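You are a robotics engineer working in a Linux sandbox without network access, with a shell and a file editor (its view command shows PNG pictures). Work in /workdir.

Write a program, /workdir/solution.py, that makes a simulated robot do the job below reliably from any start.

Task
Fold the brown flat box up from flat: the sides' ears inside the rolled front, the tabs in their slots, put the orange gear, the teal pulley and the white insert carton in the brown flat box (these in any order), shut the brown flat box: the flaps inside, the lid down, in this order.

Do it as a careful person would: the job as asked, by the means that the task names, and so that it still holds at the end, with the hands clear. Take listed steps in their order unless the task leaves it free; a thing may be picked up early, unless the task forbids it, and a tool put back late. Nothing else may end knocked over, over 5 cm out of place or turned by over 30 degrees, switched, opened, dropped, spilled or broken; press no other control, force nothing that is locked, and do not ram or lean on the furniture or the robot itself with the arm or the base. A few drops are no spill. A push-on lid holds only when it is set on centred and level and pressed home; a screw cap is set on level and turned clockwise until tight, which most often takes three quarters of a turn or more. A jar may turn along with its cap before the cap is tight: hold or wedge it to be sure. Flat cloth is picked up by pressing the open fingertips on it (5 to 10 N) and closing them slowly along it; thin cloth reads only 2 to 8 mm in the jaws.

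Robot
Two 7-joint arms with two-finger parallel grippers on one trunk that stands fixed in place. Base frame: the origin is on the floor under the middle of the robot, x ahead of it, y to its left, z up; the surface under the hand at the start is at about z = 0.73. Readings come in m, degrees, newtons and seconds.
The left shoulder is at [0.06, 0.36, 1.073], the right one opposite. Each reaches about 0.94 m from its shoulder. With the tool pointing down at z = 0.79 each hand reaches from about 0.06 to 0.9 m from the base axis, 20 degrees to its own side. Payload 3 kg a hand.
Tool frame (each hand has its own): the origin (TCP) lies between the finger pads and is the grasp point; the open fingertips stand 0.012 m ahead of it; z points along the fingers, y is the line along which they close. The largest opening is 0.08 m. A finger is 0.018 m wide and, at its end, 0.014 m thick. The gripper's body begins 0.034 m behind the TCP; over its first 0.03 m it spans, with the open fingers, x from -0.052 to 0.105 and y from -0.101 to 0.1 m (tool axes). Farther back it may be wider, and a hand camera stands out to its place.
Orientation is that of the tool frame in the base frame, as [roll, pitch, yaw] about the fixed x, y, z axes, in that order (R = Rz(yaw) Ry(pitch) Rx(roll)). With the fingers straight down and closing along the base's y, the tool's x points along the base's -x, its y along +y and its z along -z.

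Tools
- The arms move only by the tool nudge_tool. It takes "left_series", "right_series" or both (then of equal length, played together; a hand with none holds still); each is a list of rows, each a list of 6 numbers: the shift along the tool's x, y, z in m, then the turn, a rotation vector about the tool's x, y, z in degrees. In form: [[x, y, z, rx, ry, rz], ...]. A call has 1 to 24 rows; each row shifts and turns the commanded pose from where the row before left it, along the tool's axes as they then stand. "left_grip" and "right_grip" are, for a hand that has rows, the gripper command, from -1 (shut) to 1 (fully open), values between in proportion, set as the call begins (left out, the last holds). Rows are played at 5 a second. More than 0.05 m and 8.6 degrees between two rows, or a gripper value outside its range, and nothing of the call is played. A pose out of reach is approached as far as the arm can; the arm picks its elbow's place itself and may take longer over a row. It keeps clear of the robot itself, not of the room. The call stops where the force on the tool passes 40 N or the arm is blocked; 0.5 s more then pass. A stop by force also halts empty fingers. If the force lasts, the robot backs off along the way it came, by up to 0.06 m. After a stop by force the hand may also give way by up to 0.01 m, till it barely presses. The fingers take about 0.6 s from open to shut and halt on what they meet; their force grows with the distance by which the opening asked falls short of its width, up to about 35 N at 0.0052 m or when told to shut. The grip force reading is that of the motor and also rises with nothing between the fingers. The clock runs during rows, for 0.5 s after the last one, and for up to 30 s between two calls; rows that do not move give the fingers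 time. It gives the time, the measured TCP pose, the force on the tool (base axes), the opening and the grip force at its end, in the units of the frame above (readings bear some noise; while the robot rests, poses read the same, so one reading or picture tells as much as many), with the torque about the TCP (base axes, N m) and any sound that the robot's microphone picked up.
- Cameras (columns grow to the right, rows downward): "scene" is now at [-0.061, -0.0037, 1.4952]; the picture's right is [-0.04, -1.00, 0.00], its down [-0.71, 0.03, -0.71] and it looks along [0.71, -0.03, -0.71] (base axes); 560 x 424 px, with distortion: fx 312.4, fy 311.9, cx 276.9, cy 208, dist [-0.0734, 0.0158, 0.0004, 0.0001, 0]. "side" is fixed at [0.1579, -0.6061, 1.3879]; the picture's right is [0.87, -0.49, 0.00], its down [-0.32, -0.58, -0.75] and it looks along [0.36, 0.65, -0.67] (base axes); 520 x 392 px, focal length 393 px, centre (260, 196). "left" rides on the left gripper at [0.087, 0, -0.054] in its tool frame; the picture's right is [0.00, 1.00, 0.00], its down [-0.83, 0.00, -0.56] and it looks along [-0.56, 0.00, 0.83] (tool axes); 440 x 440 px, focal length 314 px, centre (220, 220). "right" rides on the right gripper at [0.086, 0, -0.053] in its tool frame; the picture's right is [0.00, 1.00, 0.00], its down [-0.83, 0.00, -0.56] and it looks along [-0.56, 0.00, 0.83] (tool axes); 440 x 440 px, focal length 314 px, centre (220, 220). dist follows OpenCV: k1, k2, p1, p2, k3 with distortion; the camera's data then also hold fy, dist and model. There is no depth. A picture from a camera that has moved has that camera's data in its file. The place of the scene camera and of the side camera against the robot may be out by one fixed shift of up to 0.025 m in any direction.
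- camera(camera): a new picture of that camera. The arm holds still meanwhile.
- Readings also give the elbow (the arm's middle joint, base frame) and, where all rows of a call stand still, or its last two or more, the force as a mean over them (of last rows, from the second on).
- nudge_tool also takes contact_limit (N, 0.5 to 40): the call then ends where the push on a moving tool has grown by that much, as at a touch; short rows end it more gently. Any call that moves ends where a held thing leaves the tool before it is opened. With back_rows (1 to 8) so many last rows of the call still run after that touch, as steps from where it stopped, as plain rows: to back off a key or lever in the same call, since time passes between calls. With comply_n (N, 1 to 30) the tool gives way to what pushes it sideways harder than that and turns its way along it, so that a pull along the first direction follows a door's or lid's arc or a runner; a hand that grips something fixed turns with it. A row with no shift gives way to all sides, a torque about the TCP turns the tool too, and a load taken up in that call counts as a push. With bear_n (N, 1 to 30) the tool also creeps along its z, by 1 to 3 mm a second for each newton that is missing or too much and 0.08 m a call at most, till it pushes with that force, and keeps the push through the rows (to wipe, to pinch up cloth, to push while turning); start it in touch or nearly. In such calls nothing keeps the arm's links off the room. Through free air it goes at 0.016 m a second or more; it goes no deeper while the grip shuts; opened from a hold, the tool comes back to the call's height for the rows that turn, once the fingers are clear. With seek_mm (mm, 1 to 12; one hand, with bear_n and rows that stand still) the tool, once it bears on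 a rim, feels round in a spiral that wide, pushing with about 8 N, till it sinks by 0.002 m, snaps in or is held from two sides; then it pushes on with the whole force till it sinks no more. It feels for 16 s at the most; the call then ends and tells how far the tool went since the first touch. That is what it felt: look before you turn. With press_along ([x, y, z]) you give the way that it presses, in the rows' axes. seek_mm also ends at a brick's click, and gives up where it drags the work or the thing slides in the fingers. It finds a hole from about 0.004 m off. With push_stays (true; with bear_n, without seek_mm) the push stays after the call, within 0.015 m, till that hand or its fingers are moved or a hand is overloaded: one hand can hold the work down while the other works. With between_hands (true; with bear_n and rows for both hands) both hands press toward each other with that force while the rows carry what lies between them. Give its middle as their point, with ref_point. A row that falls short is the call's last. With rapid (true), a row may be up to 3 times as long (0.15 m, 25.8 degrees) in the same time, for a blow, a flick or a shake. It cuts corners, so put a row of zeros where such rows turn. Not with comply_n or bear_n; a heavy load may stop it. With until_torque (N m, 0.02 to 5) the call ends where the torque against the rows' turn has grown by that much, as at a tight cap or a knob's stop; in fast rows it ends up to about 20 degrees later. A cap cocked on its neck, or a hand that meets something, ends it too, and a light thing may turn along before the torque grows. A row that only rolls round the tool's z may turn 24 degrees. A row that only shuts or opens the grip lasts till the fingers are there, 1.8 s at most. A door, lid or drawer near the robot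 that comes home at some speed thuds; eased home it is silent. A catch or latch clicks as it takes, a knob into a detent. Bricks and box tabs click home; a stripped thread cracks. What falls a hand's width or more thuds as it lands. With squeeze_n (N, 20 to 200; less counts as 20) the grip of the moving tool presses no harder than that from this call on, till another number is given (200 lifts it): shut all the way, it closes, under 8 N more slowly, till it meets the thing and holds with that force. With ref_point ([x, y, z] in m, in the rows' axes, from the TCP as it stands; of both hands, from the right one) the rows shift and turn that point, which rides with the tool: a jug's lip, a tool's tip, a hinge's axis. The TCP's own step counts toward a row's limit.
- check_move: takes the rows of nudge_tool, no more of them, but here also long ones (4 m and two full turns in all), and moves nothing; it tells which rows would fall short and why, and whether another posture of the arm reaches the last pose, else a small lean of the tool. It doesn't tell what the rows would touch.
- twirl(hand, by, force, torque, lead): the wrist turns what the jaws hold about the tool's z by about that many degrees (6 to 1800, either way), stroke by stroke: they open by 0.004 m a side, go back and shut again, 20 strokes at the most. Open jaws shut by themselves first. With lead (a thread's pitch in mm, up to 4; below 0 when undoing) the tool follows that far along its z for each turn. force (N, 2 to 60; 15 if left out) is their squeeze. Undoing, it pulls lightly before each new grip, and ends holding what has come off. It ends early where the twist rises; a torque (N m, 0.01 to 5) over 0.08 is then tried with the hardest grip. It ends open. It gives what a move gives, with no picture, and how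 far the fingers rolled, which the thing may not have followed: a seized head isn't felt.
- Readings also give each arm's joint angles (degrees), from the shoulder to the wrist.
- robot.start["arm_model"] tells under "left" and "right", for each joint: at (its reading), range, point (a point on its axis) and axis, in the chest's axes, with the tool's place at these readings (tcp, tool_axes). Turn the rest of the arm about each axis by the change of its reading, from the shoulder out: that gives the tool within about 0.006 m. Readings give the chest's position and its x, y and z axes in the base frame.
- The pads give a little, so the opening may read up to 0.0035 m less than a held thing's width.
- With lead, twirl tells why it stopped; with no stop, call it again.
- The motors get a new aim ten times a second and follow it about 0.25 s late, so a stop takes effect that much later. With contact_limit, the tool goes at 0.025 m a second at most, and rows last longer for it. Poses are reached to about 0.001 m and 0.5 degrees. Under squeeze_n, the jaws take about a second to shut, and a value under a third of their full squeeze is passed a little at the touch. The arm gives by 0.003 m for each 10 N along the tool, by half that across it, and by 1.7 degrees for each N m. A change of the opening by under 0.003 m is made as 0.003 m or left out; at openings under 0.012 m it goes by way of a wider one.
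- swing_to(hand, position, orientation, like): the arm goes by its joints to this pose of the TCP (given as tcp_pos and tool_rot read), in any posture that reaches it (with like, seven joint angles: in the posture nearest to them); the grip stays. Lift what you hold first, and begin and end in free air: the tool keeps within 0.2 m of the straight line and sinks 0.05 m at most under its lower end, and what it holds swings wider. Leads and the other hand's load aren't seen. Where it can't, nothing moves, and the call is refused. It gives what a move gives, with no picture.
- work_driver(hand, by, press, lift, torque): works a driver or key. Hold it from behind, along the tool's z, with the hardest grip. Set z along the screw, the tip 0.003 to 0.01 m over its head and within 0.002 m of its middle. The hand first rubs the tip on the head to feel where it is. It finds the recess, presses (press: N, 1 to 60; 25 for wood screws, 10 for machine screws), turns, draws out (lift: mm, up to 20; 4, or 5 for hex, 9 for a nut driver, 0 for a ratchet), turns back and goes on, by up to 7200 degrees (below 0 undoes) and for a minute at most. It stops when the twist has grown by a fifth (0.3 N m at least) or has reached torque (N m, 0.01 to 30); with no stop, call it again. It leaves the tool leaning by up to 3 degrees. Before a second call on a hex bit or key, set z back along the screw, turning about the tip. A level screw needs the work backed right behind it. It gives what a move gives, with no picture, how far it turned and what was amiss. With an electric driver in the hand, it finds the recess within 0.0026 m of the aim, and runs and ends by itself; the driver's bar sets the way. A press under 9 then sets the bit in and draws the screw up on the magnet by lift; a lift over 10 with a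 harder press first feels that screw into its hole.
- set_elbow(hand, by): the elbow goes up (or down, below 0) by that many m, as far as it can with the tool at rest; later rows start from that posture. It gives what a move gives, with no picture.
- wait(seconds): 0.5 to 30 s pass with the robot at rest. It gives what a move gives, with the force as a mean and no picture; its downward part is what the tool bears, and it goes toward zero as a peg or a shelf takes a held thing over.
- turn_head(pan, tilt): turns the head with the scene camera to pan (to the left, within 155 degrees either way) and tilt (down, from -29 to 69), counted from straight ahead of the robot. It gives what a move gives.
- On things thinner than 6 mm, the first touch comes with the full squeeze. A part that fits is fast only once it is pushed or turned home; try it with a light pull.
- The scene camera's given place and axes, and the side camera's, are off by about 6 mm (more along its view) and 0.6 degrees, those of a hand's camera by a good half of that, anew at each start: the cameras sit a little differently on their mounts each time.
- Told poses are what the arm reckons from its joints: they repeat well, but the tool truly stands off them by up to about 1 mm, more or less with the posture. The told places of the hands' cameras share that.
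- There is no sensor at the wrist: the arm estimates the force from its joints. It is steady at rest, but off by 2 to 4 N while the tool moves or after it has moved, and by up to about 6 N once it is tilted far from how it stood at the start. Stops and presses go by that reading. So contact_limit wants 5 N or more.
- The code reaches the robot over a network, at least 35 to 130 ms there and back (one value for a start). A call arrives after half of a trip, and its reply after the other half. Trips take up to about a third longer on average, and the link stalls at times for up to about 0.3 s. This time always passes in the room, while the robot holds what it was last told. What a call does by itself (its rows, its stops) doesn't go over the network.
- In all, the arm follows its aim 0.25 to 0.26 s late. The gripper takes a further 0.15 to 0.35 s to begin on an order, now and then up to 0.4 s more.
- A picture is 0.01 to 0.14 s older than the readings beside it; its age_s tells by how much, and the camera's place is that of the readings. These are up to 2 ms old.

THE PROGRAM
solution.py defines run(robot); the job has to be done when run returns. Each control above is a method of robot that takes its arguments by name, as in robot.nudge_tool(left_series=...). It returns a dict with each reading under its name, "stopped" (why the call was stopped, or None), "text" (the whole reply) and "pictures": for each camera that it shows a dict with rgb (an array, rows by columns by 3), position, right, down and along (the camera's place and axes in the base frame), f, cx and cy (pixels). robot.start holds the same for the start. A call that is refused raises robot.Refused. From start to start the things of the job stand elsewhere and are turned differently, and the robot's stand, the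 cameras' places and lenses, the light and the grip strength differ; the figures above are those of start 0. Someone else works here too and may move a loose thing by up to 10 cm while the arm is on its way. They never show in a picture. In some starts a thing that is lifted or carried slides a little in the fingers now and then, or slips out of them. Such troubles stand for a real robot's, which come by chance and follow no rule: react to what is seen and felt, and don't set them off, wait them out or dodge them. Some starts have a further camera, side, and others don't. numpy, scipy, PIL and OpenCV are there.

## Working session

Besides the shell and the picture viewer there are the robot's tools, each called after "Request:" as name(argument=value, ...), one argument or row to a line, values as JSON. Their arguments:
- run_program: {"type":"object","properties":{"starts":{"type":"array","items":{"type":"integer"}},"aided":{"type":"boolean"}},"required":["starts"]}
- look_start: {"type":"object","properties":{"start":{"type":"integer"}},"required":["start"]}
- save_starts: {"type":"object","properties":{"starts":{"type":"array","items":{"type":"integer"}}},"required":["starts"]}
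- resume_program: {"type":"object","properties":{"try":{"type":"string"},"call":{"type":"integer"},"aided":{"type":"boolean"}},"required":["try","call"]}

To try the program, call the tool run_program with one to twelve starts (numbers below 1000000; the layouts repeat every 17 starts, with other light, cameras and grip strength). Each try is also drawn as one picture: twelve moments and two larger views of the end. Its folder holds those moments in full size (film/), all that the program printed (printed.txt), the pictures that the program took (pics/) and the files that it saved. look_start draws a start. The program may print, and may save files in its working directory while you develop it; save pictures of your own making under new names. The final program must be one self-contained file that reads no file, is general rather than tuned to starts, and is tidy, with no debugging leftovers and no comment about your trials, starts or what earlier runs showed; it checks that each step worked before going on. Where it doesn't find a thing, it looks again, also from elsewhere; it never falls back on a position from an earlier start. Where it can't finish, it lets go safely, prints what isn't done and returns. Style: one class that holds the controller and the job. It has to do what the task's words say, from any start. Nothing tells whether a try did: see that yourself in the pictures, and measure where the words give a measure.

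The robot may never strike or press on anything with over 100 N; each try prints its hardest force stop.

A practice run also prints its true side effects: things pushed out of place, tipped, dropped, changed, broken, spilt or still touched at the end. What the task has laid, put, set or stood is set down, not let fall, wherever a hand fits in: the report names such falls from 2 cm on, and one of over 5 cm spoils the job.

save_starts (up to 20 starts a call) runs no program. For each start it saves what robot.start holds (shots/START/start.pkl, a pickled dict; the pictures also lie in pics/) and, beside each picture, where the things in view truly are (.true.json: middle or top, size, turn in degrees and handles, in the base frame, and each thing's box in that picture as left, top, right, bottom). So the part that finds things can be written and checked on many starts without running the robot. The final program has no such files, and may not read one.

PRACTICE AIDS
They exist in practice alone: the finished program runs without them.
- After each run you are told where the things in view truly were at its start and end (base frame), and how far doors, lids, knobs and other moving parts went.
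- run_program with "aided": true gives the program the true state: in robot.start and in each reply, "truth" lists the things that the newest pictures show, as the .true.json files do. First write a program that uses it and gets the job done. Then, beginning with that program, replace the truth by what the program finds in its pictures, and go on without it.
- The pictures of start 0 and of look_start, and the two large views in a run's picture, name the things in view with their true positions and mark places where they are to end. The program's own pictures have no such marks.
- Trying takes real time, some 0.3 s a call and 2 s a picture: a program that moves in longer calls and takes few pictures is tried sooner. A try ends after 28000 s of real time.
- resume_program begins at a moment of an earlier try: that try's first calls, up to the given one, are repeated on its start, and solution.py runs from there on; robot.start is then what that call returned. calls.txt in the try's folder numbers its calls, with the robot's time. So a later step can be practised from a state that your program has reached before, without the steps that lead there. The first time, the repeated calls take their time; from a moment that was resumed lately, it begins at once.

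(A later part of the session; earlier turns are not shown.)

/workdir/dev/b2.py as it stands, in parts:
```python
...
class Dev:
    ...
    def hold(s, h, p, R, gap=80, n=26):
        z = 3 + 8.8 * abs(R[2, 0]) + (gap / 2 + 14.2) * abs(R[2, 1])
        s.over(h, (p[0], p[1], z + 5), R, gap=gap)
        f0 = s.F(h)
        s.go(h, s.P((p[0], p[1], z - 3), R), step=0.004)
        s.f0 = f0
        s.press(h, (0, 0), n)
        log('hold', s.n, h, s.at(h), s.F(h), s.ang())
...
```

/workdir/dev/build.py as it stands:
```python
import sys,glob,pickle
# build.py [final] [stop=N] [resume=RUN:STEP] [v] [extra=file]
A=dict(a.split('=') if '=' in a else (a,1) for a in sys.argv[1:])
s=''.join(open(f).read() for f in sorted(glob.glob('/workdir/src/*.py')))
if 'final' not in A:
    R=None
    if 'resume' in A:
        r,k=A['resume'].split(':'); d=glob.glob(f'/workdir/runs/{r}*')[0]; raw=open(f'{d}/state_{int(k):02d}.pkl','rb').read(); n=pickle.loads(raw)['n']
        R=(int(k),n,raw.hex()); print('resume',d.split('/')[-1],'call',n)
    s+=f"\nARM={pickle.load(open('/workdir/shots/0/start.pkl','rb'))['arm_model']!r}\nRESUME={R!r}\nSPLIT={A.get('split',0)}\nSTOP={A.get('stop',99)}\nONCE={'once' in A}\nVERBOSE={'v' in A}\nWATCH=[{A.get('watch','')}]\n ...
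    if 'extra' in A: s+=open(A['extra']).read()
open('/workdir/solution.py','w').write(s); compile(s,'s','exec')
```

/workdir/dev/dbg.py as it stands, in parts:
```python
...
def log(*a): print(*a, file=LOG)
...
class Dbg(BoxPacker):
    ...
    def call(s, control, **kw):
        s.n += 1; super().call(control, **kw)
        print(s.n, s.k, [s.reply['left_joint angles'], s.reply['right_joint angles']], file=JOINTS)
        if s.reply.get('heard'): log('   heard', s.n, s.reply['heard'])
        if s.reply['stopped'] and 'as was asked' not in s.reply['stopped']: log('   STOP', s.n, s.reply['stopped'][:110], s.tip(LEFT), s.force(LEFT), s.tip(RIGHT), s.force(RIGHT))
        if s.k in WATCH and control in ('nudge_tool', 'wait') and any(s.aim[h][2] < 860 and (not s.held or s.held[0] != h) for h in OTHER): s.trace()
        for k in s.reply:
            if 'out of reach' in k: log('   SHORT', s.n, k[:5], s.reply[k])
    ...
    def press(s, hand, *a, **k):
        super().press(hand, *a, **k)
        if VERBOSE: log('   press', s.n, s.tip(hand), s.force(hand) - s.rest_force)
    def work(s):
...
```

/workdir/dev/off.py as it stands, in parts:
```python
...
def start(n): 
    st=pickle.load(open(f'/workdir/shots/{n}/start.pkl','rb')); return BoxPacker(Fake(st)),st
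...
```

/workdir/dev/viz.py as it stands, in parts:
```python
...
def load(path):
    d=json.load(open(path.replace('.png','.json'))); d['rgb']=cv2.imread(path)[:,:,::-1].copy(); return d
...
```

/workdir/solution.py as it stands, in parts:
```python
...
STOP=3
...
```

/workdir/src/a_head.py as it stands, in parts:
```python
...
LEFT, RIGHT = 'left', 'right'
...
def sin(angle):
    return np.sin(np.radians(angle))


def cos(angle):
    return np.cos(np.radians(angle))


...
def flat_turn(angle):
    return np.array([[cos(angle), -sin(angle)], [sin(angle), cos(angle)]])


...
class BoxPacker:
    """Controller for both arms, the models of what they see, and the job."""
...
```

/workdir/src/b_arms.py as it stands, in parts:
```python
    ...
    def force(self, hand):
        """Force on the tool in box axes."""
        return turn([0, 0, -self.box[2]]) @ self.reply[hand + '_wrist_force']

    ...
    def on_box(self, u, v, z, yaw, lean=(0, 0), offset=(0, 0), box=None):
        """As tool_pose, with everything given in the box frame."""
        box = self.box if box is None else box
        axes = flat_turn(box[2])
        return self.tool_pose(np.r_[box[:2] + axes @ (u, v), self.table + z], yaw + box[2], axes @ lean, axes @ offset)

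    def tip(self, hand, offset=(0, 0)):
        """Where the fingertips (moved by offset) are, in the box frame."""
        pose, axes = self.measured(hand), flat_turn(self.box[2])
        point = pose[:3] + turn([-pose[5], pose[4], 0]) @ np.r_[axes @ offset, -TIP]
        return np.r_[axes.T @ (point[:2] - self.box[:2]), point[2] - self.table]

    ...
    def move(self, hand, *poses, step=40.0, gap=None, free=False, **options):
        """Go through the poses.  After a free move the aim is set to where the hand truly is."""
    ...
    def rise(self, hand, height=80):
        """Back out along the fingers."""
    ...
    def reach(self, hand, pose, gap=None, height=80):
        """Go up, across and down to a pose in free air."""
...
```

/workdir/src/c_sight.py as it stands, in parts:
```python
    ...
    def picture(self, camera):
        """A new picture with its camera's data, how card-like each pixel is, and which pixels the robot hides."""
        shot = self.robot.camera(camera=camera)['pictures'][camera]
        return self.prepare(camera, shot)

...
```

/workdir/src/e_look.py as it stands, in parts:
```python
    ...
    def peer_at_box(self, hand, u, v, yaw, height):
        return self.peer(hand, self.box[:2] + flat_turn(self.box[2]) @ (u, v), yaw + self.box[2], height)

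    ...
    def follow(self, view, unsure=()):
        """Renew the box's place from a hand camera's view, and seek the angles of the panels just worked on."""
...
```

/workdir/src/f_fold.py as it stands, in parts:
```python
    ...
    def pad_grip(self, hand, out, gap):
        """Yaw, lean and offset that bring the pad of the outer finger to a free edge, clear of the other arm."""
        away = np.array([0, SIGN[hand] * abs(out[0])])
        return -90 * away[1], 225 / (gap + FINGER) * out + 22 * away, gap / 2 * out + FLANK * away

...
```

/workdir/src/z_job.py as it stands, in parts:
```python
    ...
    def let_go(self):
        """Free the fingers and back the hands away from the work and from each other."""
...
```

```bash
cd /workdir; sed -n '/^2 the/,$p' runs/078_start201/log.txt | cut -c1-190 | head -70;  python3 dev/clr.py 078 25 | cut -c1-200 | head -30
```

```text
2 the blank brought within reach call 42 t 80
   plan [ 632.  -194.1   38. ] -> [ 570. -205.    0.] edge 400
    . 43 l [23 22 82] [-1  1  1] g79.9/0 [0 0 0] t0 
    . 45 l [22 21 13] [-1  1  1] g79.9/0 [0 0 0] t0 
    . 47 l [22 21  8] [-2  1  7] g79.9/0 [0 0 0] t0 
    . 49 l [22 21  7] [-1  5 18] g79.9/0 [0 0 0] t0 
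    . 51 l [22 21  7] [-1  2 24] g79.9/0 [0 0 0] t0 
    . 53 l [22 21  7] [-1  3 25] g79.9/0 [0 0 0] t0 
   press 54 [22.1 21.3  7.4] [-0.7  1.6 24.1]
   look 57 r 1.0 [ 631.4 -193.    38.1] err [-0.6  1.   0.1] 
    . 58 r [-103  -33   80] [ 1  0 -1] g79.7/0 [ 0 -1  0] t0  H [-1  3 26] [21.8 20.   7.4]
    . 60 r [-104  -33   14] [1 1 0] g79.7/0 [ 0 -1  0] t0  H [-1  3 26] [21.8 20.   7.4]
    . 62 r [-104  -33    5] [-1  1  6] g79.7/0 [ 0 -1  0] t0  H [-1  3 26] [21.8 20.   7.4]
    . 64 r [-97 -33   5] [-5  0  1] g79.9/1 [ 0 -1  0] t0  H [-1  3 25] [21.8 20.   7.4]
    . 66 r [-97 -33   5] [-5  0  0] g79.9/1 [ 0 -1  0] t0  H [ 3  2 26] [21.8 19.9  7.4]
    . 68 r [-97 -33   5] [-5 -1  0] g79.9/1 [ 0 -1  0] t0  H [ 6  1 26] [21.8 19.9  7.4]
   press 69 [21.8 19.9  7.4] [ 6.1 -0.8 24.8]
    . 70 r [-96 -34   5] [-13   0   2] g79.9/1 [ 1 -2  0] t0  H [ 6  1 26] [22.1 20.1  7.4]
   STOP 72 stopped in row 15 (left hand): the force on the tool passed its limit at 40 N (the readings are from after the [22.9 20.   7.6] [-0.6  2.1  4.7] [-92.9 -34.2  18. ] [-0.5  1.   0.
    . 72 r [-93 -34  18] [0 1 1] g79.7/0 [ 3 -1  1] t0  H [-1  2  5] [22.9 20.   7.6]
   TROUBLE 73 stopped in row 15 (left hand): the force on the tool passed its limit at 40 N (t
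    . 74 l [23 20  8] [0 1 4] g79.9/0 r [-93 -34  18] [-1  1  1] g79.7/0 [ 3 -1  1] t0 
    . 76 l [23 20  8] [0 1 4] g79.9/0 r [-95 -60  81] [1 0 0] g79.7/0 [ 3 -1  1] t0 
    . 78 l [23 20  8] [0 2 6] g79.9/0 [2 0 1] t0 
    . 80 l [22 20  8] [-1  0  4] g79.9/0 [2 0 1] t0 
    . 82 l [22 64 81] [-1  0  1] g79.9/0 [2 0 1] t0 
   swing 86 l True [-78  33  82 119 -38  62  22] [-78.4, 33.3, 81.7, 118.7, -38.1, 62.1, 21.7] 2.7s [-0.3  0.1 -0.1 -0.2  0.2 -0.1] [-0.4  0.3 -0.7] [ 0.7  0.2 -0.4]
   plan [ 633.2 -192.4   38.9] -> [ 570. -205.    0.] edge 400
    . 90 l [19 23 83] [-1  1  0] g79.9/0 [0 0 0] t0 
    . 92 l [22 22 13] [-1  1  1] g79.9/0 [0 0 0] t0 
    . 94 l [22 21  8] [0 2 8] g79.9/0 [ 0 -1  0] t0 
    . 96 l [22 21  8] [-1  4 18] g79.9/0 [ 0 -1  0] t0 
    . 98 l [22 21  8] [-2  5 24] g79.9/0 [ 0 -1  0] t0 
    . 100 l [22 21  8] [ 0  0 25] g79.9/0 [ 0 -1  0] t0 
   press 101 [22.4 20.7  7.6] [ 1.2 -1.2 23.7]
   look 104 r 0.99 [ 633.2 -192.    38.9] err [-0.8  1.  -0.1] 
    . 105 r [-103  -31   82] [1 2 0] g79.7/0 [ 0 -1  0] t0  H [ 0  1 25] [22.2 20.5  7.6]
    . 107 r [-104  -32   13] [ 1  1 -1] g79.7/0 [ 0 -1  0] t0  H [ 0  0 25] [22.2 20.5  7.6]
    . 109 r [-104  -33    5] [-1  0  8] g79.9/1 [ 0 -1  0] t0  H [ 0 -1 24] [22.1 20.5  7.6]
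    . 111 r [-97 -33   5] [-6  0  1] g79.9/1 [ 0 -1  0] t0  H [ 0 -1 24] [22.2 20.5  7.6]
    . 113 r [-97 -33   5] [-6  0  1] g79.9/2 [ 0 -1  0] t0  H [ 3  1 26] [22.2 20.5  7.6]
    . 115 r [-97 -33   5] [-7 -1  0] g79.9/1 [ 0 -1  0] t0  H [ 3  1 26] [22.2 20.5  7.6]
    . 117 r [-97 -33   5] [-7 -1  0] g79.9/1 [ 0 -1  0] t0  H [ 6  0 26] [22.2 20.5  7.6]
   press 118 [22.2 20.5  7.6] [ 6.7 -0.8 25.1]
    . 119 r [-97 -33   5] [-14  -1   2] g79.9/1 [ 0 -1  0] t0  H [ 6  0 26] [22.4 20.5  7.6]
   STOP 121 stopped in row 20 (left hand): the force on the tool passed its limit at 40 N (the readings are from after the [23.5 20.5  7.8] [-0.8  1.7  0.4] [-91.2 -34.4  22.5] [ 1.6  0.  -0
    . 121 r [-91 -34  22] [ 2  0 -1] g79.7/0 [1 0 1] t0 ns=3 H [-1  2  0] [23.5 20.5  7.8]
    . 123 l [24 21  8] [-1  1  0] g79.9/0 r [-91 -35  22] [ 1  0 -1] g79.7/0 [1 0 1] t0 
    . 125 l [24 20  8] [-1  1  0] g79.9/0 r [-94 -58  81] [ 1  0 -1] g79.7/0 [1 0 1] t0 
    . 127 l [24 20  8] [0 1 0] g79.9/0 [ 1 -1  1] t0 
    . 129 l [23 20  8] [0 1 0] g79.9/0 [ 1 -1  1] t0 
    . 131 l [23 65 81] [-2 -1  0] g79.9/0 [ 1 -1  1] t0 
   swing 136 r True [-125.    36.   108.   143.2  -41.4   58.5   12.4] [-125.9, 38.2, 109.4, 142.8, -42.5, 60.5, 12.9] 1.1s [ 0.4 -0.5  0.   0.2  0.1  0. ] [-1.2  1.4  0.4] [-0.9  2.2  0.1]
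   plan [ 634.7 -191.6   39.6] -> [ 570. -205.    0.] edge 400
    . 138 l [26 23 80] [1 2 0] g79.9/0 [0 0 0] t0 
    . 140 l [23 22 11] [1 1 0] g79.9/0 [0 0 0] t0 
    . 142 l [22 22  8] [0 0 5] g79.9/0 [0 0 0] t0 
    . 144 l [22 22  7] [ 1  5 16] g79.9/0 [0 0 0] t0 
    . 146 l [22 22  7] [ 1  4 22] g79.9/0 [0 0 0] t0 
    . 148 l [22 22  7] [ 1  1 24] g79.9/0 [0 0 0] t0 
   press 149 [22.1 21.7  7.3] [ 0.1  0.6 23.6]
   look 152 r 0.89 [ 633.9 -190.8   39.7] err [-1.1  1.2 -0.3] 
    . 153 r [-104  -32   81] [ 0  0 -1] g79.7/0 [ 0 -2  0] t0  H [ 1  1 24] [22.3 20.6  7.3]
    . 155 r [-103  -32   13] [0 2 0] g79.7/0 [ 0 -2  0] t0  H [ 1  1 24] [22.2 20.7  7.3]
    . 157 r [-103  -32    5] [3 2 6] g79.4/0 [ 0 -2  0] t0  H [ 1  1 24] [22.2 20.7  7.3]
    . 159 r [-97 -33   5] [-8  1  1] g79.9/1 [ 0 -2  0] t0  H [ 1  0 23] [22.2 20.7  7.3]
    . 161 r [-97 -33   5] [-8  1  1] g79.9/1 [ 0 -2  0] t0  H [ 4  2 25] [22.3 20.6  7.3]
    . 163 r [-97 -33   5] [-8  1  2] g79.9/2 [ 0 -2  0] t0  H [ 7  1 25] [22.3 20.6  7.3]
   press 164 [22.3 20.6  7.3] [ 5.9  0.5 25. ]
    . 165 r [-96 -33   5] [-14   0   3] g79.9/1 [ 1 -1  0] t0  H [ 7  3 26] [22.3 20.8  7.5]
078_start201 
078_start205 
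```

```bash
cd /workdir && sed -n '/^2 the/,$p' runs/078_start201/log.txt | cut -c1-170 | sed -n 71,110p; cat dev/clr.py | head -40; python3 dev/build.py resume=078_start201:2 stop=3 watch=2 v split=3 once
```

```text
    . 167 r [-89 -34  29] [-14  -2   1] g79.9/1 [ 2 -1  0] t0 ns=31 H [ 7  3 26] [22.7 20.8  7.5]
    . 169 r [-105  -32   30] [ 1  0 -1] g79.7/0 [ 2 -1  0] t0 ns=10 H [ 7  3 26] [22.7 20.8  7.5]
    . 171 r [-107  -32    9] [0 0 0] g79.7/0 [ 2 -1  0] t0  H [ 7  3 26] [22.6 20.8  7.5]
    . 173 r [-95 -33   6] [ 0  0 -1] g79.9/1 [ 2 -1  0] t0  H [ 7  3 26] [22.6 20.8  7.5]
    . 175 r [-95 -32   5] [-15   0   2] g80.2/1 [ 2 -1  0] t0  H [ 7  2 26] [22.6 20.8  7.5]
    . 177 r [-69 -32  43] [-3  1 -4] g79.9/1 [ 2 -1  0] t0 ns=64 H [ 7  3 26] [22.6 20.8  7.5]
    . 179 r [-105  -33   44] [1 0 1] g79.7/0 [ 2 -1  0] t0 ns=29 H [ 7  3 26] [22.6 20.8  7.5]
   lift 28 calls
    . 181 r [-107  -48   81] [-1  1 -1] g79.7/0 [ 2 -1  0] t0  H [ 6  3 26] [22.6 20.8  7.5]
   look 185 r 0.95 [ 634.5 -190.5   40.3] err [-1.5  0.5  0.3] ns 33/29
    . 186 r [-106  -33   80] [1 0 0] g79.7/0 [ 0 -1  0] t0  H [ 6  3 27] [21.9 20.6  7.5]
    . 188 r [-108  -32   10] [1 1 0] g79.7/0 [ 0 -1  0] t0  H [ 7  3 26] [21.9 20.6  7.5]
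    . 190 r [-48 -32  47] [-4 -1  0] g79.9/1 [ 0 -1  0] t0 ns=90 H [ 6  2 26] [21.9 20.7  7.5]
    . 192 r [-48 -32  47] [-4  0  0] g79.9/1 [ 0 -1  0] t0  H [ 6  2 26] [21.9 20.6  7.5]
    . 194 r [-87 -32  25] [0 0 0] g79.7/0 [-1 -1  0] t0 ns=46 H [ 6  3 26] [21.8 20.6  7.5]
    . 196 r [-87 -32  19] [ 0  1 -1] g79.7/0 [-1 -1  0] t0  H [ 6  1 25] [21.8 20.6  7.5]
    . 198 r [-87 -32  20] [-3  0  1] g2.7/32 [-1 -1  0] t0 ns=90 H [ 5  2 26] [21.6 20.5  7.5]
    . 200 l [16 76 83] [0 1 0] g79.9/0 r [-86 -33  20] [-1  0  1] g2.7/32 [ 0 -1  0] t0 
    . 202 r [-87 -33  20] [ 0 -1  1] g2.7/32 [ 0 -1  0] t0 
    . 204 r [-146   61   20] [1 0 1] g3.0/32 [-59  28 -40] t0 
    . 206 r [-86 -33  19] [1 0 1] g79.9/0 [12 -3 -1] t0 ns=51
    . 208 r [-87 -49  80] [0 1 0] g79.9/0 [12 -3 -1] t0 
   look 212 r 0.33 0.99 [ 581.6 -206.5   -0.8] err [-0.4  1.5  0.2] ns 50/51
   plan [ 581.6 -206.5   -0.8] -> [ 570. -205.    0.] edge 400
    . 214 l [-106   32   82] [0 1 1] g79.9/0 [ 0 -1  0] t0 
    . 216 l [-106   32    9] [0 0 1] g79.9/0 [ 0 -1  0] t0 
    . 218 l [-47  32  47] [-1 -1  0] g79.9/0 [19 -4 -3] t0 
    . 220 l [-47  32  47] [ 0 -1  0] g79.9/0 [19 -4 -3] t0 
    . 222 l [-88  32  26] [0 0 2] g79.9/0 [19 -4 -3] t0 
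    . 224 l [-86  33  19] [-1 -1  3] g79.9/0 [19 -4 -3] t0 
    . 226 l [-86  32  23] [-1  0  8] g2.7/32 [0 1 0] t0 ns=90
    . 228 l [-86  32  23] [-1  0  8] g2.7/32 [0 1 0] t0 
    . 230 l [-97  32  23] [0 0 6] g3.0/32 [-10   2   1] t0 
    . 232 l [-85  33  22] [ 0 -1  0] g79.9/0 [13  0 -2] t0 ns=52
    . 234 l [-86  48  80] [-2  0  1] g79.9/0 [13  0 -2] t0 
   look 238 l 0.39 0.99 [ 583.8 -205.9   -1.3] err [ 0.8 -0.9  0.7] ns 50/52
END 240 t 291 err [ 0.8 -0.9  0.7] nw 0/0 FL 0/0 LI 0/0 nbe 0/0 BA 0/-0 fw 0/0 ns 50/52 fbe 0/0 fs 0/1
# offline arm-arm clearance from logged joint angles
import sys,pickle,glob,numpy as np
from scipy.spatial.transform import Rotation as Rot
from scipy.spatial import cKDTree
M=pickle.load(open('/workdir/shots/0/start.pkl','rb'))['arm_model']
def cyl(a,b,r,r2=None,d=9):
    a,b=np.array(a,float),np.array(b,float); r2=r2 or r; L=np.linalg.norm(b-a); z=(b-a)/L; x=np.cross(z,[.3,.5,.8]); x/=np.linalg.norm(x); y=np.cross(z,x); P=[]
    for t in np.linspace(0,1,int(L/d)+2):
        R=r+(r2-r)*t
        for q in ([R] if 0<t<1 else np.arange(R-5,0,-d)):
            for p in np.linspace(0,2*np.pi,int(2*np.pi*q/d)+2)[1:]: P.append(a+t*(b-a)+q*(np.cos(p)*x+np.sin(p)*y))
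    return np.array(P)
def box(*R,d=8):
    G=np.stack(np.meshgrid(*[np.linspace(a,b,int(abs(b-a)/d)+2) for a,b in R],indexing='ij'),-1); m=np.ones(G.shape[:3],bool); m[1:-1,1:-1,1:-1]=0; return G[m]
def links(h):
    m=M[h]; P=1000*np.array(m['point']); A=np.array(m['axis']); w=P[4]; z5=A[4]*np.sign(A[4]@(w-P[3])); y5=A[5]*(1 if h=='right' else -1)
    T=np.array(m['tool_axes']).T; tcp=1000*np.array(m['tcp']); z=T[:,2]; c=tcp-207*z
    l5=np.r_[cyl(w+45*y5,w+124*y5,50),cyl(w+88*y5-30*z5,w+50*y5-170*z5,38,42),cyl(w-170*z5+15*y5,w-300*z5,55)]
    l6=np.r_[cyl(w-44*y5,w+45*y5,48),cyl(c-80*z,c+50*z,44)]
    l7=cyl(c+50*z,c+107*z,44)
    hand=np.r_[box((-20,20),(-101,101),(-34,-60)),box((-31,31),(-100,100),(-60,-100)),box((-52,-20),(-25,25),(-44,-90)),box((30,105),(-22,22),(-57,-85)),box((-9,9),(-54,54),(12,-34))]
    return {'l5':(5,l5),'l6':(6,l6),'l7':(7,l7),'hand':(7,tcp+hand@T.T)}
LK={h:links(h) for h in M}
def cloud(h,q):
    m=M[h]; P=1000*np.array(m['point']); A=np.array(m['axis']); out={}
    for n,(k,X) in LK[h].items():
        for j in range(k-1,-1,-1): X=P[j]+Rot.from_rotvec(A[j]*np.radians(q[j]-m['at'][j])).apply(X-P[j])
        out[n]=X
    return out
def gap(ql,qr):
    L,R=cloud('left',ql),cloud('right',qr); best=(200,)
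    for b,Y in R.items():
        t=cKDTree(Y)
        for a,X in L.items(): best=min(best,(round(float(t.query(X,distance_upper_bound=200)[0].clip(0,300).min())),a,b))
    return best
if __name__=='__main__':
    lim=int(sys.argv[2]) if len(sys.argv)>2 else 30
    for d in sorted(glob.glob('/workdir/runs/%s*'%sys.argv[1])):
        try: J=[l.split(' ',2) for l in open(d+'/joints.txt')]
        except FileNotFoundError:
resume 078_start201 call 42
```

Request:
resume_program(
  try="078_start201",
  call=42,
  aided=true,
)

```text
start 201: the program ran to its end; ended at 180 s after 122 calls; force stops 0; side effects: none; picture: runs/079_start201/film.png
truly, at the start (base frame, m): brown flat box middle [0.632, -0.194, 0.731], turned -142.0 degrees; orange gear middle [0.524, 0.032, 0.741], turned 58.0 degrees; brown flat box inside top [0.633, -0.196, 0.733], turned -142.0 degrees; teal pulley middle [0.618, 0.049, 0.74], turned 85.0 degrees; white insert carton middle [0.694, 0.065, 0.74], turned -51.0 degrees; brown flat box right side middle [0.543, -0.263, 0.731], turned to 0.0 degrees (shut 90.0, open 0.0); brown flat box right front ear middle [0.474, -0.174, 0.731], turned to -0.0 degrees (shut 90.0, open 0.0); brown flat box right back ear middle [0.612, -0.351, 0.731], turned to 0.0 degrees (shut 90.0, open 0.0); brown flat box front wall middle [0.563, -0.106, 0.731], turned to -0.0 degrees (shut 90.0, open 0.0); brown flat box left front ear middle [0.651, -0.037, 0.731], turned to -0.0 degrees (shut 90.0, open 0.0); brown flat box wall top middle [0.545, -0.083, 0.731], turned to -0.0 degrees (shut 90.0, open 0.0); brown flat box inner wall middle [0.527, -0.06, 0.731], turned to -0.0 degrees (shut 90.0, open 0.0); brown flat box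 back wall middle [0.701, -0.283, 0.731], turned to -0.0 degrees (shut 90.0, open 0.0); brown flat box right lid wing middle [0.688, -0.432, 0.731], turned to 0.0 degrees (shut 90.0, open 0.0); brown flat box left side middle [0.72, -0.125, 0.731], turned to 0.0 degrees (shut 90.0, open 0.0); brown flat box lid middle [0.766, -0.367, 0.731], turned to 0.0 degrees (shut 90.0, open 0.0)
truly, at the end (base frame, m): brown flat box middle [0.581, -0.206, 0.732], turned 180.0 degrees; orange gear middle [0.524, 0.032, 0.741], turned 58.0 degrees; brown flat box inside top [0.581, -0.208, 0.733], turned 180.0 degrees; teal pulley middle [0.618, 0.049, 0.74], turned 85.0 degrees; white insert carton middle [0.694, 0.065, 0.74], turned -51.0 degrees; brown flat box right lid wing middle [0.478, -0.428, 0.732], turned to 0.0 degrees (shut 90.0, open 0.0); brown flat box lid flap middle [0.579, -0.528, 0.731], turned to 0.0 degrees (shut 90.0, open 0.0); brown flat box lid middle [0.579, -0.425, 0.731], turned to 0.0 degrees (shut 90.0, open 0.0); brown flat box right back ear middle [0.478, -0.317, 0.751], turned to 0.0 degrees (shut 90.0, open 0.0); brown flat box back wall middle [0.58, -0.318, 0.732], turned to -0.0 degrees (shut 90.0, open 0.0); brown flat box left lid wing middle [0.681, -0.429, 0.732], turned to 0.4 degrees (shut 90.0, open 0.0); brown flat box right side middle [0.478, -0.205, 0.751], turned to 51.0 degrees (shut 90.0, open 0.0); brown flat box left back ear middle [0.692, -0.318, 0.732], turned to 0.2 degrees (shut 90.0, open 0.0); brown flat box left side middle [0.693, -0.207, 0.732], turned to 0.5 degrees (shut 90.0, open 0.0)
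truly, parts that move: brown flat box right side turns from 90 (shut) to 0 (open) degrees: 0 at the start, 0 to 90.6 on the way, 51 at the end; brown flat box right front ear turns from 90 (shut) to 0 (open) degrees: -0 at the start, -0 to -0 on the way, 0 at the end; brown flat box right back ear turns from 90 (shut) to 0 (open) degrees: 0 at the start, 0 to 0 on the way, 0 at the end; brown flat box front wall turns from 90 (shut) to 0 (open) degrees: -0 at the start, -0 to -0 on the way, 0 at the end; brown flat box left front ear turns from 90 (shut) to 0 (open) degrees: -0 at the start, -0 to -0 on the way, 0 at the end; brown flat box wall top turns from 90 (shut) to 0 (open) degrees: -0 at the start, -0 to -0 on the way, -0 at the end; brown flat box inner wall turns from 90 (shut) to 0 (open) degrees: -0 at the start, -0 to -0 on the way, -0 at the end; brown flat box back wall turns from 90 (shut) to 0 (open) degrees: -0 at the start, -0 to 0.3 on the way, -0 at the end
```

```bash
cd /workdir; sed -n '/^2 the/,$p' runs/079_start201/log.txt | cut -c1-150 | sed -n 14,36p; grep -n "^7[01] " runs/078_start201/joints.txt; grep -n "^2[0-9][0-9] " runs/078_start205/joints.txt | head -0; grep -B6 -A1 STOP runs/078_start205/log.txt | cut -c1-200
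```

```text
    . 64 r [-97 -32   6] [-2 -1  0] g79.9/1 [ 0 -1  0] t0  H [ 0  1 25] [21.5 20.7  7.4]
    . 66 r [-97 -32   6] [-2 -1  0] g79.9/1 [ 0 -1  0] t0  H [ 2  1 26] [21.5 20.7  7.4]
    . 68 r [-97 -32   6] [-2 -1  0] g79.9/1 [ 0 -1  0] t0  H [ 3  2 27] [21.5 20.7  7.4]
    . 70 r [-97 -32   6] [-2 -1  0] g79.9/1 [ 0 -1  0] t0  H [ 5  1 26] [21.4 20.8  7.4]
   press 71 [21.4 20.8  7.4] [ 6.2  0.1 25.4]
    . 72 r [-95 -33   5] [-13  -1   1] g79.9/2 [1 0 0] t0  H [ 7  0 25] [21.6 21.2  7.3]
    . 74 r [-95 -33   7] [-11  -1  -1] g79.9/2 [ 2 -1  0] t0 ns=2 H [ 6  1 26] [21.6 21.2  7.3]
    . 76 r [-95 -33  10] [-9  0  0] g79.9/1 [ 2 -1  0] t0 ns=6 H [ 7  0 26] [21.6 21.2  7.3]
    . 78 r [-95 -33  14] [-11   0   0] g79.9/1 [ 2 -1  0] t0 ns=10 H [ 7  0 25] [21.6 21.2  7.3]
    . 80 r [-94 -33  17] [-11  -2  -1] g79.9/1 [ 2 -1  0] t0 ns=13 H [ 7  1 26] [21.7 21.2  7.3]
    . 82 r [-93 -33  19] [-11  -2  -1] g79.9/2 [ 2 -1  0] t0 ns=16 H [ 7  1 25] [21.7 21.2  7.3]
    . 84 r [-92 -33  22] [-10  -2  -2] g79.9/1 [ 2 -1  0] t0 ns=20 H [ 7  1 25] [21.7 21.2  7.3]
    . 86 r [-91 -33  26] [-11  -2   0] g79.9/1 [ 2 -1  1] t0 ns=24 H [ 7  1 25] [21.8 21.3  7.3]
    . 88 r [-89 -33  29] [-13  -2   1] g79.9/1 [ 2 -1  1] t0 ns=28 H [ 7  0 25] [21.8 21.3  7.3]
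    . 90 r [-107  -32   29] [0 0 0] g79.7/0 [ 2 -1  1] t0 ns=8 H [ 7  1 25] [21.8 21.3  7.3]
    . 92 r [-106  -32    8] [ 1  1 -1] g79.7/0 [ 2 -1  1] t0  H [ 7  1 25] [21.8 21.3  7.3]
    . 94 r [-95 -33   6] [-3 -1  1] g79.9/1 [ 2 -1  1] t0  H [ 7  1 25] [21.7 21.3  7.3]
    . 96 r [-95 -33   5] [-14   0   2] g79.9/1 [ 2 -1  1] t0  H [ 7  1 25] [21.9 21.3  7.3]
    . 98 r [-94 -33  11] [-14   0   2] g79.9/1 [ 2 -1  1] t0 ns=14 H [ 7  1 25] [22.  21.4  7.3]
    . 100 r [-92 -33  17] [-11  -1   2] g79.9/1 [ 2 -1  1] t0 ns=22 H [ 7  1 25] [22.  21.4  7.3]
    . 102 r [-90 -33  22] [-11  -2   0] g79.9/1 [ 2 -1  1] t0 ns=28 H [ 7  2 26] [22.  21.4  7.3]
    . 104 r [-86 -33  28] [-10   0   0] g79.9/1 [ 2 -1  1] t0 ns=35 H [ 7  1 25] [22.1 21.4  7.3]
    . 106 r [-82 -33  33] [-9  0  1] g79.9/1 [ 2 -1  1] t0 ns=42 H [ 7  1 25] [22.1 21.4  7.3]
47:70 2 [[-106.6, -70.2, 141.5, 79.1, 88.3, 27.2, -63.1], [-61.6, 73.5, 63.4, 116.6, -59.5, 55.6, -92.6]]
    . 59 r [-104  -33   15] [ 0 -1 -1] g80.0/0 [-1 -1  0] t0  H [-3  3 24] [21.6 21.5  6.8]
    . 61 r [-103  -31    5] [2 0 6] g79.6/0 [-1 -1  0] t0  H [-2  3 24] [21.7 21.4  6.8]
    . 63 r [-97 -32   5] [-7 -1  0] g80.0/0 [ 0 -1  0] t0  H [-3  3 24] [21.9 21.5  6.8]
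    . 65 r [-97 -32   5] [-7 -1  0] g80.0/0 [ 0 -1  0] t0  H [ 5 -2 24] [21.9 21.4  6.9]
   press 66 [21.9 21.4  6.9] [ 5.6 -2.5 24.2]
    . 67 r [-96 -33   5] [-15  -3   2] g80.0/0 [ 0 -1  0] t0  H [ 5 -1 23] [22.3 21.7  6.9]
   STOP 69 stopped in row 18 (left hand): the force on the tool passed its limit at 40 N (the readings are from after the [22.7 22.1  7.2] [ 0.2  0.3 -0.7] [-92.2 -33.1  19.2] [ 0.4 -0.1 -0.6]
    . 69 r [-92 -33  19] [ 0  0 -1] g80.0/0 [2 1 1] t0  H [ 0  0 -1] [22.7 22.1  7.2]
--
    . 106 r [-104  -33   14] [ 2 -1 -1] g80.0/0 [-1  0  0] t0  H [ 0  1 27] [22.2 21.1  6.9]
    . 108 r [-104  -32    5] [-2  1  8] g80.0/0 [ 0 -1  0] t0  H [ 0  0 26] [22.2 21.1  6.9]
    . 110 r [-97 -32   5] [-10  -1   1] g80.0/0 [ 0 -1  0] t0  H [ 0  0 26] [22.2 21.1  6.9]
    . 112 r [-97 -32   5] [-10  -1   1] g80.0/0 [ 0 -1  0] t0  H [ 3  1 28] [22.2 21.1  6.8]
    . 114 r [-97 -32   5] [-10  -1   1] g80.0/0 [ 0 -1  0] t0  H [ 6 -2 26] [22.2 21.1  6.9]
   press 115 [22.2 21.1  6.9] [ 6.6 -2.3 24.9]
   STOP 116 stopped in row 4 (left hand): the force on the tool passed its limit at 40 N (the readings are from after the  [22.5 21.5  7.2] [0.8 1.5 3.9] [-96.4 -32.2   5.1] [-1.4 -0.4 -0.6]
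    . 116 r [-96 -32   5] [-1  0 -1] g80.0/0 [1 0 0] t0  H [1 1 4] [22.5 21.5  7.2]
```

```bash
cd /workdir && awk '$1>=53 && $1<=73' runs/078_start201/joints.txt | sed -n '1p;8,20p'; echo; awk '$1>=113 && $1<=123' runs/078_start201/joints.txt; echo; awk '$1>=163 && $1<=168' runs/078_start201/joints.txt;  echo; awk '$1>=65 && $1<=70' runs/078_start205/joints.txt; awk '$1>=114 && $1<=117' runs/078_start205/joints.txt; python3 - <<'E'
import pickle
m=pickle.load(open('/workdir/shots/0/start.pkl','rb'))['arm_model']
print(m['left']['range'])
E
python3 dev/clr.py 078 70 | cut -c1-300
```

```text
53 2 [[-106.7, -70.1, 141.7, 79.1, 88.2, 27.2, -63.3], [-128.2, 35.6, 111.1, 143.6, -40.0, 58.1, 11.4]]
66 2 [[-106.7, -70.2, 141.6, 79.1, 88.3, 27.3, -63.3], [-61.9, 73.4, 63.4, 116.9, -59.7, 55.4, -92.6]]
68 2 [[-106.6, -70.1, 141.6, 79.1, 88.3, 27.2, -63.4], [-61.9, 73.4, 63.4, 116.9, -59.7, 55.4, -92.6]]
70 2 [[-106.6, -70.2, 141.5, 79.1, 88.3, 27.2, -63.1], [-61.6, 73.5, 63.4, 116.6, -59.5, 55.6, -92.6]]
72 2 [[-106.5, -70.2, 141.2, 79.2, 88.2, 27.5, -62.8], [-61.9, 72.4, 64.6, 116.9, -58.2, 56.3, -92.7]]

113 2 [[9.4, 71.1, 37.0, 79.9, -73.8, 17.6, 32.4], [-59.2, 69.1, 60.7, 117.0, -55.4, 52.1, -95.1]]
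115 2 [[9.4, 71.1, 37.0, 79.9, -73.8, 17.6, 32.4], [-59.1, 69.1, 60.7, 117.0, -55.5, 52.1, -95.1]]
117 2 [[9.4, 71.0, 36.9, 79.9, -73.8, 17.5, 32.4], [-59.1, 69.1, 60.7, 117.0, -55.5, 52.1, -95.0]]
119 2 [[9.5, 71.0, 36.9, 79.9, -73.9, 17.5, 32.6], [-58.9, 69.1, 60.6, 116.7, -55.3, 52.4, -95.1]]
121 2 [[9.5, 70.7, 36.7, 80.1, -73.7, 17.6, 33.0], [-59.2, 67.7, 62.3, 116.9, -53.7, 53.4, -95.2]]
123 2 [[9.5, 70.7, 36.7, 80.1, -73.7, 17.6, 32.9], [-59.3, 67.7, 62.3, 116.9, -53.7, 53.3, -95.2]]

163 2 [[11.3, 69.5, 34.1, 80.4, -71.1, 16.2, 33.1], [-61.9, 75.4, 64.6, 115.5, -61.3, 57.7, -93.1]]
165 2 [[11.3, 69.4, 33.9, 80.4, -71.2, 16.2, 33.5], [-61.6, 75.4, 64.6, 115.2, -61.2, 58.0, -93.2]]
167 2 [[11.4, 69.3, 33.8, 80.4, -71.2, 16.2, 33.8], [-61.5, 73.7, 66.8, 115.1, -59.0, 59.7, -93.0]]

65 2 [[-106.1, -65.6, 141.8, 87.3, 95.0, 28.5, -75.6], [-59.5, 72.4, 62.7, 120.6, -61.5, 50.8, -84.1]]
67 2 [[-106.0, -65.6, 141.8, 87.3, 95.0, 28.4, -75.4], [-59.2, 72.4, 62.7, 120.2, -61.4, 51.0, -84.2]]
69 2 [[-105.8, -65.6, 141.5, 87.6, 94.9, 28.6, -74.9], [-59.6, 71.2, 64.1, 120.6, -60.0, 51.6, -84.3]]
114 2 [[2.9, 68.7, 38.7, 87.6, -78.5, 15.5, 31.6], [-56.6, 68.7, 60.4, 120.0, -56.9, 48.3, -87.6]]
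116 2 [[3.0, 68.4, 38.5, 87.8, -78.4, 15.5, 32.0], [-56.5, 68.6, 60.4, 119.9, -56.7, 48.4, -87.5]]
[[-164.0, 164.0], [-99.0, 99.0], [-164.0, 164.0], [6.0, 174.0], [-164.0, 164.0], [-33.0, 179.0], [-209.0, 119.0]]
078_start201 2:27 hand-hand@196
078_start205 2:28 hand-hand@194
```

```bash
cd /workdir
cat > dev/x_lift.py <<'E'

VARS = [dict(), dict(down=20), dict(push=4), dict(lean=18, hv=32, lv=-46), dict(corr=1)] * 5
class X(Dbg):
    def steps(s):
        for k, (goal, step) in enumerate(super().steps()):
            yield goal, (s.experiment if k == 2 else step)
    def trial(s, down=26, push=5.5, lean=30, hv=22, lv=-40, corr=0, brace=7, shift=22):
        hand = RIGHT
        s.held = None
        s.hold(LEFT, shift, hv, lean); s.press(LEFT, down=down)
        v = s.peer_at_box(hand, 0, -100, 90, 160); BoxPacker.follow(s, v, ['near side']); a0 = s.T.get('right side', {}).get('now')
        crease, out, width = s.crease('near side', lv)
        yaw, ln, offset = s.pad_grip(hand, out, 80)
        pad = lambda d, z: s.on_box(*(crease + out * d), z, yaw, ln, offset)
        s.reach(hand, pad(width + 6, 9), 80)
        s.move(hand, pad(width + 6, -2), step=4)
        floor = s.tip(hand, offset)[2]
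        s.move(hand, pad(width - 2.5, floor), step=3)
        f0 = s.force(hand)[:2] @ out
        d = (s.tip(hand, offset)[:2] - crease) @ out - width
        crease = crease + out * (d + corr * 0.25 * max(f0 - 2, 0))
        s.press(LEFT, -brace * out, down)
        r = width - push; res = ''; f1 = 0
        try:
            s.move(hand, pad(r, floor), step=1); f1 = s.force(hand)[:2] @ out; res = 'H%s' % s.force(LEFT).round()
            s.move(hand, *[pad(r * cos(a), floor + r * sin(a)) for a in np.linspace(0, 32, 25)[1:]])
            res += ' borne %.0f H%s' % (s.force(hand)[:2] @ out, s.force(LEFT).round())
        except RuntimeError as e: res += ' STOP ' + str(e)[:30]
        s.picture('scene'); t = s.T.get('brown flat box')
        b = t and np.round(np.r_[flat_turn(s.box[2]).T @ (1000 * np.array(t['centre'][:2]) - s.box[:2]), t['yaw'] % 360 - 180 - s.box[2]]).astype(int)
        log('RES', 'a0', a0, 'd %.1f f0 %.0f f1 %.0f' % (d, f0, f1), res, 'ns', s.T.get('right side', {}).get('now'), b)
        s.move(hand, pad(width + 9, 30), step=10, free=True)
        if not s.held: s.hold(LEFT, shift, hv, lean)
        s.move(hand, pad(width + 9, 45), pad(width - 22, 45), pad(width - 22, 12), free=True)
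        s.move(hand, pad(width - 22, 1), step=4); s.call('wait', seconds=2)
        s.rise(hand); s.rise(LEFT, 30)
    def experiment(s):
        for v in VARS:
            log('VAR', v)
            try: s.trial(**v)
            except RuntimeError as e: log('ERR', str(e)[:80]); s.let_go()
        return True
def run(robot):
    try: X(robot).work()
    except Exception: log(traceback.format_exc()[-900:])
E
python3 dev/build.py resume=078_start201:2 stop=3 once extra=dev/x_lift.py
```

```text
resume 078_start201 call 42
```

Request:
resume_program(
  try="078_start201",
  call=42,
  aided=true,
)

```text
start 201: the program ran to its end; ended at 929 s after 678 calls; force stops 6, the hardest at 40 N; side effects: none; picture: runs/080_start201/film.png
truly, at the start (base frame, m): brown flat box middle [0.632, -0.194, 0.731], turned -142.0 degrees; orange gear middle [0.524, 0.032, 0.741], turned 58.0 degrees; brown flat box inside top [0.633, -0.196, 0.733], turned -142.0 degrees; teal pulley middle [0.618, 0.049, 0.74], turned 85.0 degrees; white insert carton middle [0.694, 0.065, 0.74], turned -51.0 degrees; brown flat box right side middle [0.543, -0.263, 0.731], turned to 0.0 degrees (shut 90.0, open 0.0); brown flat box right front ear middle [0.474, -0.174, 0.731], turned to -0.0 degrees (shut 90.0, open 0.0); brown flat box right back ear middle [0.612, -0.351, 0.731], turned to 0.0 degrees (shut 90.0, open 0.0); brown flat box front wall middle [0.563, -0.106, 0.731], turned to -0.0 degrees (shut 90.0, open 0.0); brown flat box left front ear middle [0.651, -0.037, 0.731], turned to -0.0 degrees (shut 90.0, open 0.0); brown flat box wall top middle [0.545, -0.083, 0.731], turned to -0.0 degrees (shut 90.0, open 0.0); brown flat box inner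 wall middle [0.527, -0.06, 0.731], turned to -0.0 degrees (shut 90.0, open 0.0); brown flat box back wall middle [0.701, -0.283, 0.731], turned to -0.0 degrees (shut 90.0, open 0.0); brown flat box right lid wing middle [0.688, -0.432, 0.731], turned to 0.0 degrees (shut 90.0, open 0.0); brown flat box left side middle [0.72, -0.125, 0.731], turned to 0.0 degrees (shut 90.0, open 0.0); brown flat box lid middle [0.766, -0.367, 0.731], turned to 0.0 degrees (shut 90.0, open 0.0)
truly, at the end (base frame, m): brown flat box middle [0.547, -0.133, 0.732], turned -129.0 degrees; orange gear middle [0.496, 0.066, 0.741], turned 40.0 degrees; brown flat box inside top [0.549, -0.135, 0.733], turned -129.0 degrees; teal pulley middle [0.618, 0.049, 0.74], turned 85.0 degrees; white insert carton middle [0.694, 0.065, 0.74], turned -51.0 degrees; brown flat box front wall middle [0.46, -0.063, 0.732], turned to 0.0 degrees (shut 90.0, open 0.0); brown flat box right back ear middle [0.563, -0.291, 0.735], turned to 0.0 degrees (shut 90.0, open 0.0); brown flat box wall top middle [0.438, -0.044, 0.732], turned to -0.0 degrees (shut 90.0, open 0.0); brown flat box left side middle [0.618, -0.046, 0.732], turned to 0.1 degrees (shut 90.0, open 0.0); brown flat box right side middle [0.477, -0.22, 0.735], turned to 7.4 degrees (shut 90.0, open 0.0); brown flat box left front ear middle [0.531, 0.024, 0.732], turned to 0.0 degrees (shut 90.0, open 0.0); brown flat box back wall middle [0.634, -0.204, 0.732], turned to 0.0 degrees (shut 90.0, open 0.0); brown flat box inner wall middle [0.416, -0.026, 0.732], turned to -0.0 degrees (shut 90.0, open 0.0); brown flat box right front ear middle [0.39, -0.149, 0.735], turned to 0.1 degrees (shut 90.0, open 0.0); brown flat box right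 lid wing middle [0.656, -0.353, 0.732], turned to 0.0 degrees (shut 90.0, open 0.0); brown flat box left back ear middle [0.705, -0.117, 0.732], turned to 0.1 degrees (shut 90.0, open 0.0)
truly, parts that move: brown flat box right side turns from 90 (shut) to 0 (open) degrees: 0 at the start, 0 to 36.9 on the way, 7.4 at the end; brown flat box right front ear turns from 90 (shut) to 0 (open) degrees: -0 at the start, -0 to 0.1 on the way, 0.1 at the end; brown flat box right back ear turns from 90 (shut) to 0 (open) degrees: 0 at the start, 0 to 0 on the way, 0 at the end; brown flat box front wall turns from 90 (shut) to 0 (open) degrees: -0 at the start, -0 to -0 on the way, 0 at the end; brown flat box left front ear turns from 90 (shut) to 0 (open) degrees: -0 at the start, -0 to -0 on the way, 0 at the end; brown flat box wall top turns from 90 (shut) to 0 (open) degrees: -0 at the start, -0 to -0 on the way, -0 at the end; brown flat box inner wall turns from 90 (shut) to 0 (open) degrees: -0 at the start, -0 to -0 on the way, -0 at the end; brown flat box back wall turns from 90 (shut) to 0 (open) degrees: -0 at the start, -0 to -0 on the way, 0 at the end
```

```bash
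cd /workdir; grep -E "VAR|RES|ERR" runs/080_start201/log.txt | paste - - | cut -c1-210 | sort -s -k2,3
```

```text
VAR {'corr': 1}	RES a0 7.1 d -0.2 f0 5 f1 11 H[ 5.  2. 26.] borne 7 H[ 5.  2. 26.] ns 35.1 [ 0 -1  0]
VAR {'corr': 1}	RES a0 7.4 d -0.6 f0 7 f1 13 H[ 6.  2. 28.] borne 7 H[ 6.  3. 28.] ns 36.0 [ 0 -1  0]
VAR {'corr': 1}	RES a0 7.4 d -0.8 f0 8 f1 0  STOP stopped in row 3 (left hand):  ns 7.3 [1 0 0]
VAR {'corr': 1}	RES a0 7.4 d -0.5 f0 7 f1 14 H[ 6.  3. 28.] borne 5 H[ 6.  2. 28.] ns 36.2 [ 0 -1  0]
VAR {'corr': 1}	RES a0 7.4 d -0.3 f0 5 f1 14 H[ 7.  3. 26.] borne 8 H[ 7.  3. 26.] ns 36.0 [ 0 -1  0]
VAR {'down': 20}	RES a0 0.0 d -0.5 f0 6 f1 0  STOP stopped in row 4 (left hand):  ns 0.1 [ 1 -1  0]
VAR {'down': 20}	RES a0 7.3 d -0.4 f0 5 f1 0  STOP stopped in row 4 (left hand):  ns 7.2 [ 1 -1  1]
VAR {'down': 20}	RES a0 7.0 d -0.4 f0 6 f1 10 H[ 5.  3. 21.] borne 7 H[ 5.  2. 20.] ns 34.4 [1 0 1]
VAR {'down': 20}	RES a0 7.4 d -0.7 f0 5 f1 10 H[ 5.  1. 20.] borne 6 H[ 5.  1. 20.] ns 36.0 [ 1 -1  0]
VAR {'down': 20}	RES a0 6.9 d -0.5 f0 5 f1 12 H[ 5.  1. 20.] borne 7 H[ 6.  2. 20.] ns 35.5 [ 1 -1  1]
VAR {'lean': 18, 'hv': 32, 'lv': -46}	RES a0 6.2 d -0.5 f0 8 f1 14 H[ 7.  4. 28.] borne 8 H[ 6.  4. 28.] ns 34.9 [ 1 -1  0]
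VAR {'lean': 18, 'hv': 32, 'lv': -46}	RES a0 7.3 d -0.3 f0 7 f1 14 H[ 5.  1. 29.] borne 6 H[ 5.  2. 29.] ns 36.7 [ 0 -1  1]
VAR {'lean': 18, 'hv': 32, 'lv': -46}	RES a0 7.4 d -0.4 f0 4 f1 12 H[ 6.  1. 28.] borne 6 H[ 7.  1. 28.] ns 36.3 [ 1 -1  0]
VAR {'lean': 18, 'hv': 32, 'lv': -46}	RES a0 7.4 d -0.7 f0 6 f1 13 H[ 6.  5. 28.] borne 7 H[ 7.  2. 27.] ns 36.6 [ 1 -1  0]
VAR {'lean': 18, 'hv': 32, 'lv': -46}	RES a0 7.4 d -0.3 f0 8 f1 12 H[ 7.  0. 24.] borne 8 H[ 7.  1. 24.] ns 36.3 [ 1 -1  1]
VAR {'push': 4}	RES a0 0.0 d -0.3 f0 7 f1 12 H[ 6.  3. 28.] borne 12 H[ 6.  3. 28.] ns 28.4 [ 1 -1  1]
VAR {'push': 4}	RES a0 6.8 d -0.6 f0 8 f1 13 H[ 8.  2. 26.] borne 7 H[ 7.  2. 25.] ns 36.4 [ 0 -1  0]
VAR {'push': 4}	RES a0 7.4 d -0.3 f0 5 f1 12 H[ 5.  1. 26.] borne 3 H[ 5.  1. 27.] ns 36.6 [ 1 -1  0]
VAR {'push': 4}	RES a0 7.4 d -0.4 f0 6 f1 11 H[ 6.  1. 27.] borne 5 H[ 6.  1. 28.] ns 36.9 [ 0 -1  0]
VAR {'push': 4}	RES a0 7.5 d -0.7 f0 3 f1 9 H[ 5.  2. 26.] borne 4 H[ 5.  2. 26.] ns 36.3 [ 0 -1  0]
VAR {}	RES a0 0.0 d -0.2 f0 7 f1 0  STOP stopped in row 4 (left hand):  ns 0.0 [ 1 -1  0]
VAR {}	RES a0 7.2 d -0.4 f0 7 f1 15 H[ 7.  0. 25.] borne 8 H[ 7.  1. 25.] ns 35.4 [ 0 -1  0]
VAR {}	RES a0 7.4 d -0.4 f0 6 f1 0  STOP stopped in row 4 (left hand):  ns 7.9 [1 0 1]
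VAR {}	RES a0 7.0 d -0.5 f0 6 f1 14 H[ 5. -1. 26.] borne 8 H[ 5. -0. 26.] ns 36.7 [ 0 -1  0]
VAR {}	RES a0 7.4 d -0.7 f0 6 f1 0  STOP stopped in row 4 (left hand):  ns 7.7 [1 0 0]
```

```bash
cd /workdir
cat > solution.py <<'E'
def run(robot):
    def st(tag, r):
        T = {t['name'].replace('brown flat box ', ''): t for t in robot.camera(camera='scene').get('truth', [])}
        b = T.get('brown flat box', {})
        print(tag, r['stopped'], r['right_tcp_pos'], r['right_wrist_force'], r['right_grip_width'], r['left_wrist_force'], b.get('centre'), b.get('yaw'), b.get('tilt'), T.get('right side', {}).get('now'))
    st('0', robot.start)
    for g in (0.6, 0.2, -0.2, -0.6, -1):
        st(g, robot.nudge_tool(right_series=[[0] * 6], right_grip=g))
E
```

```text
(no output)
```

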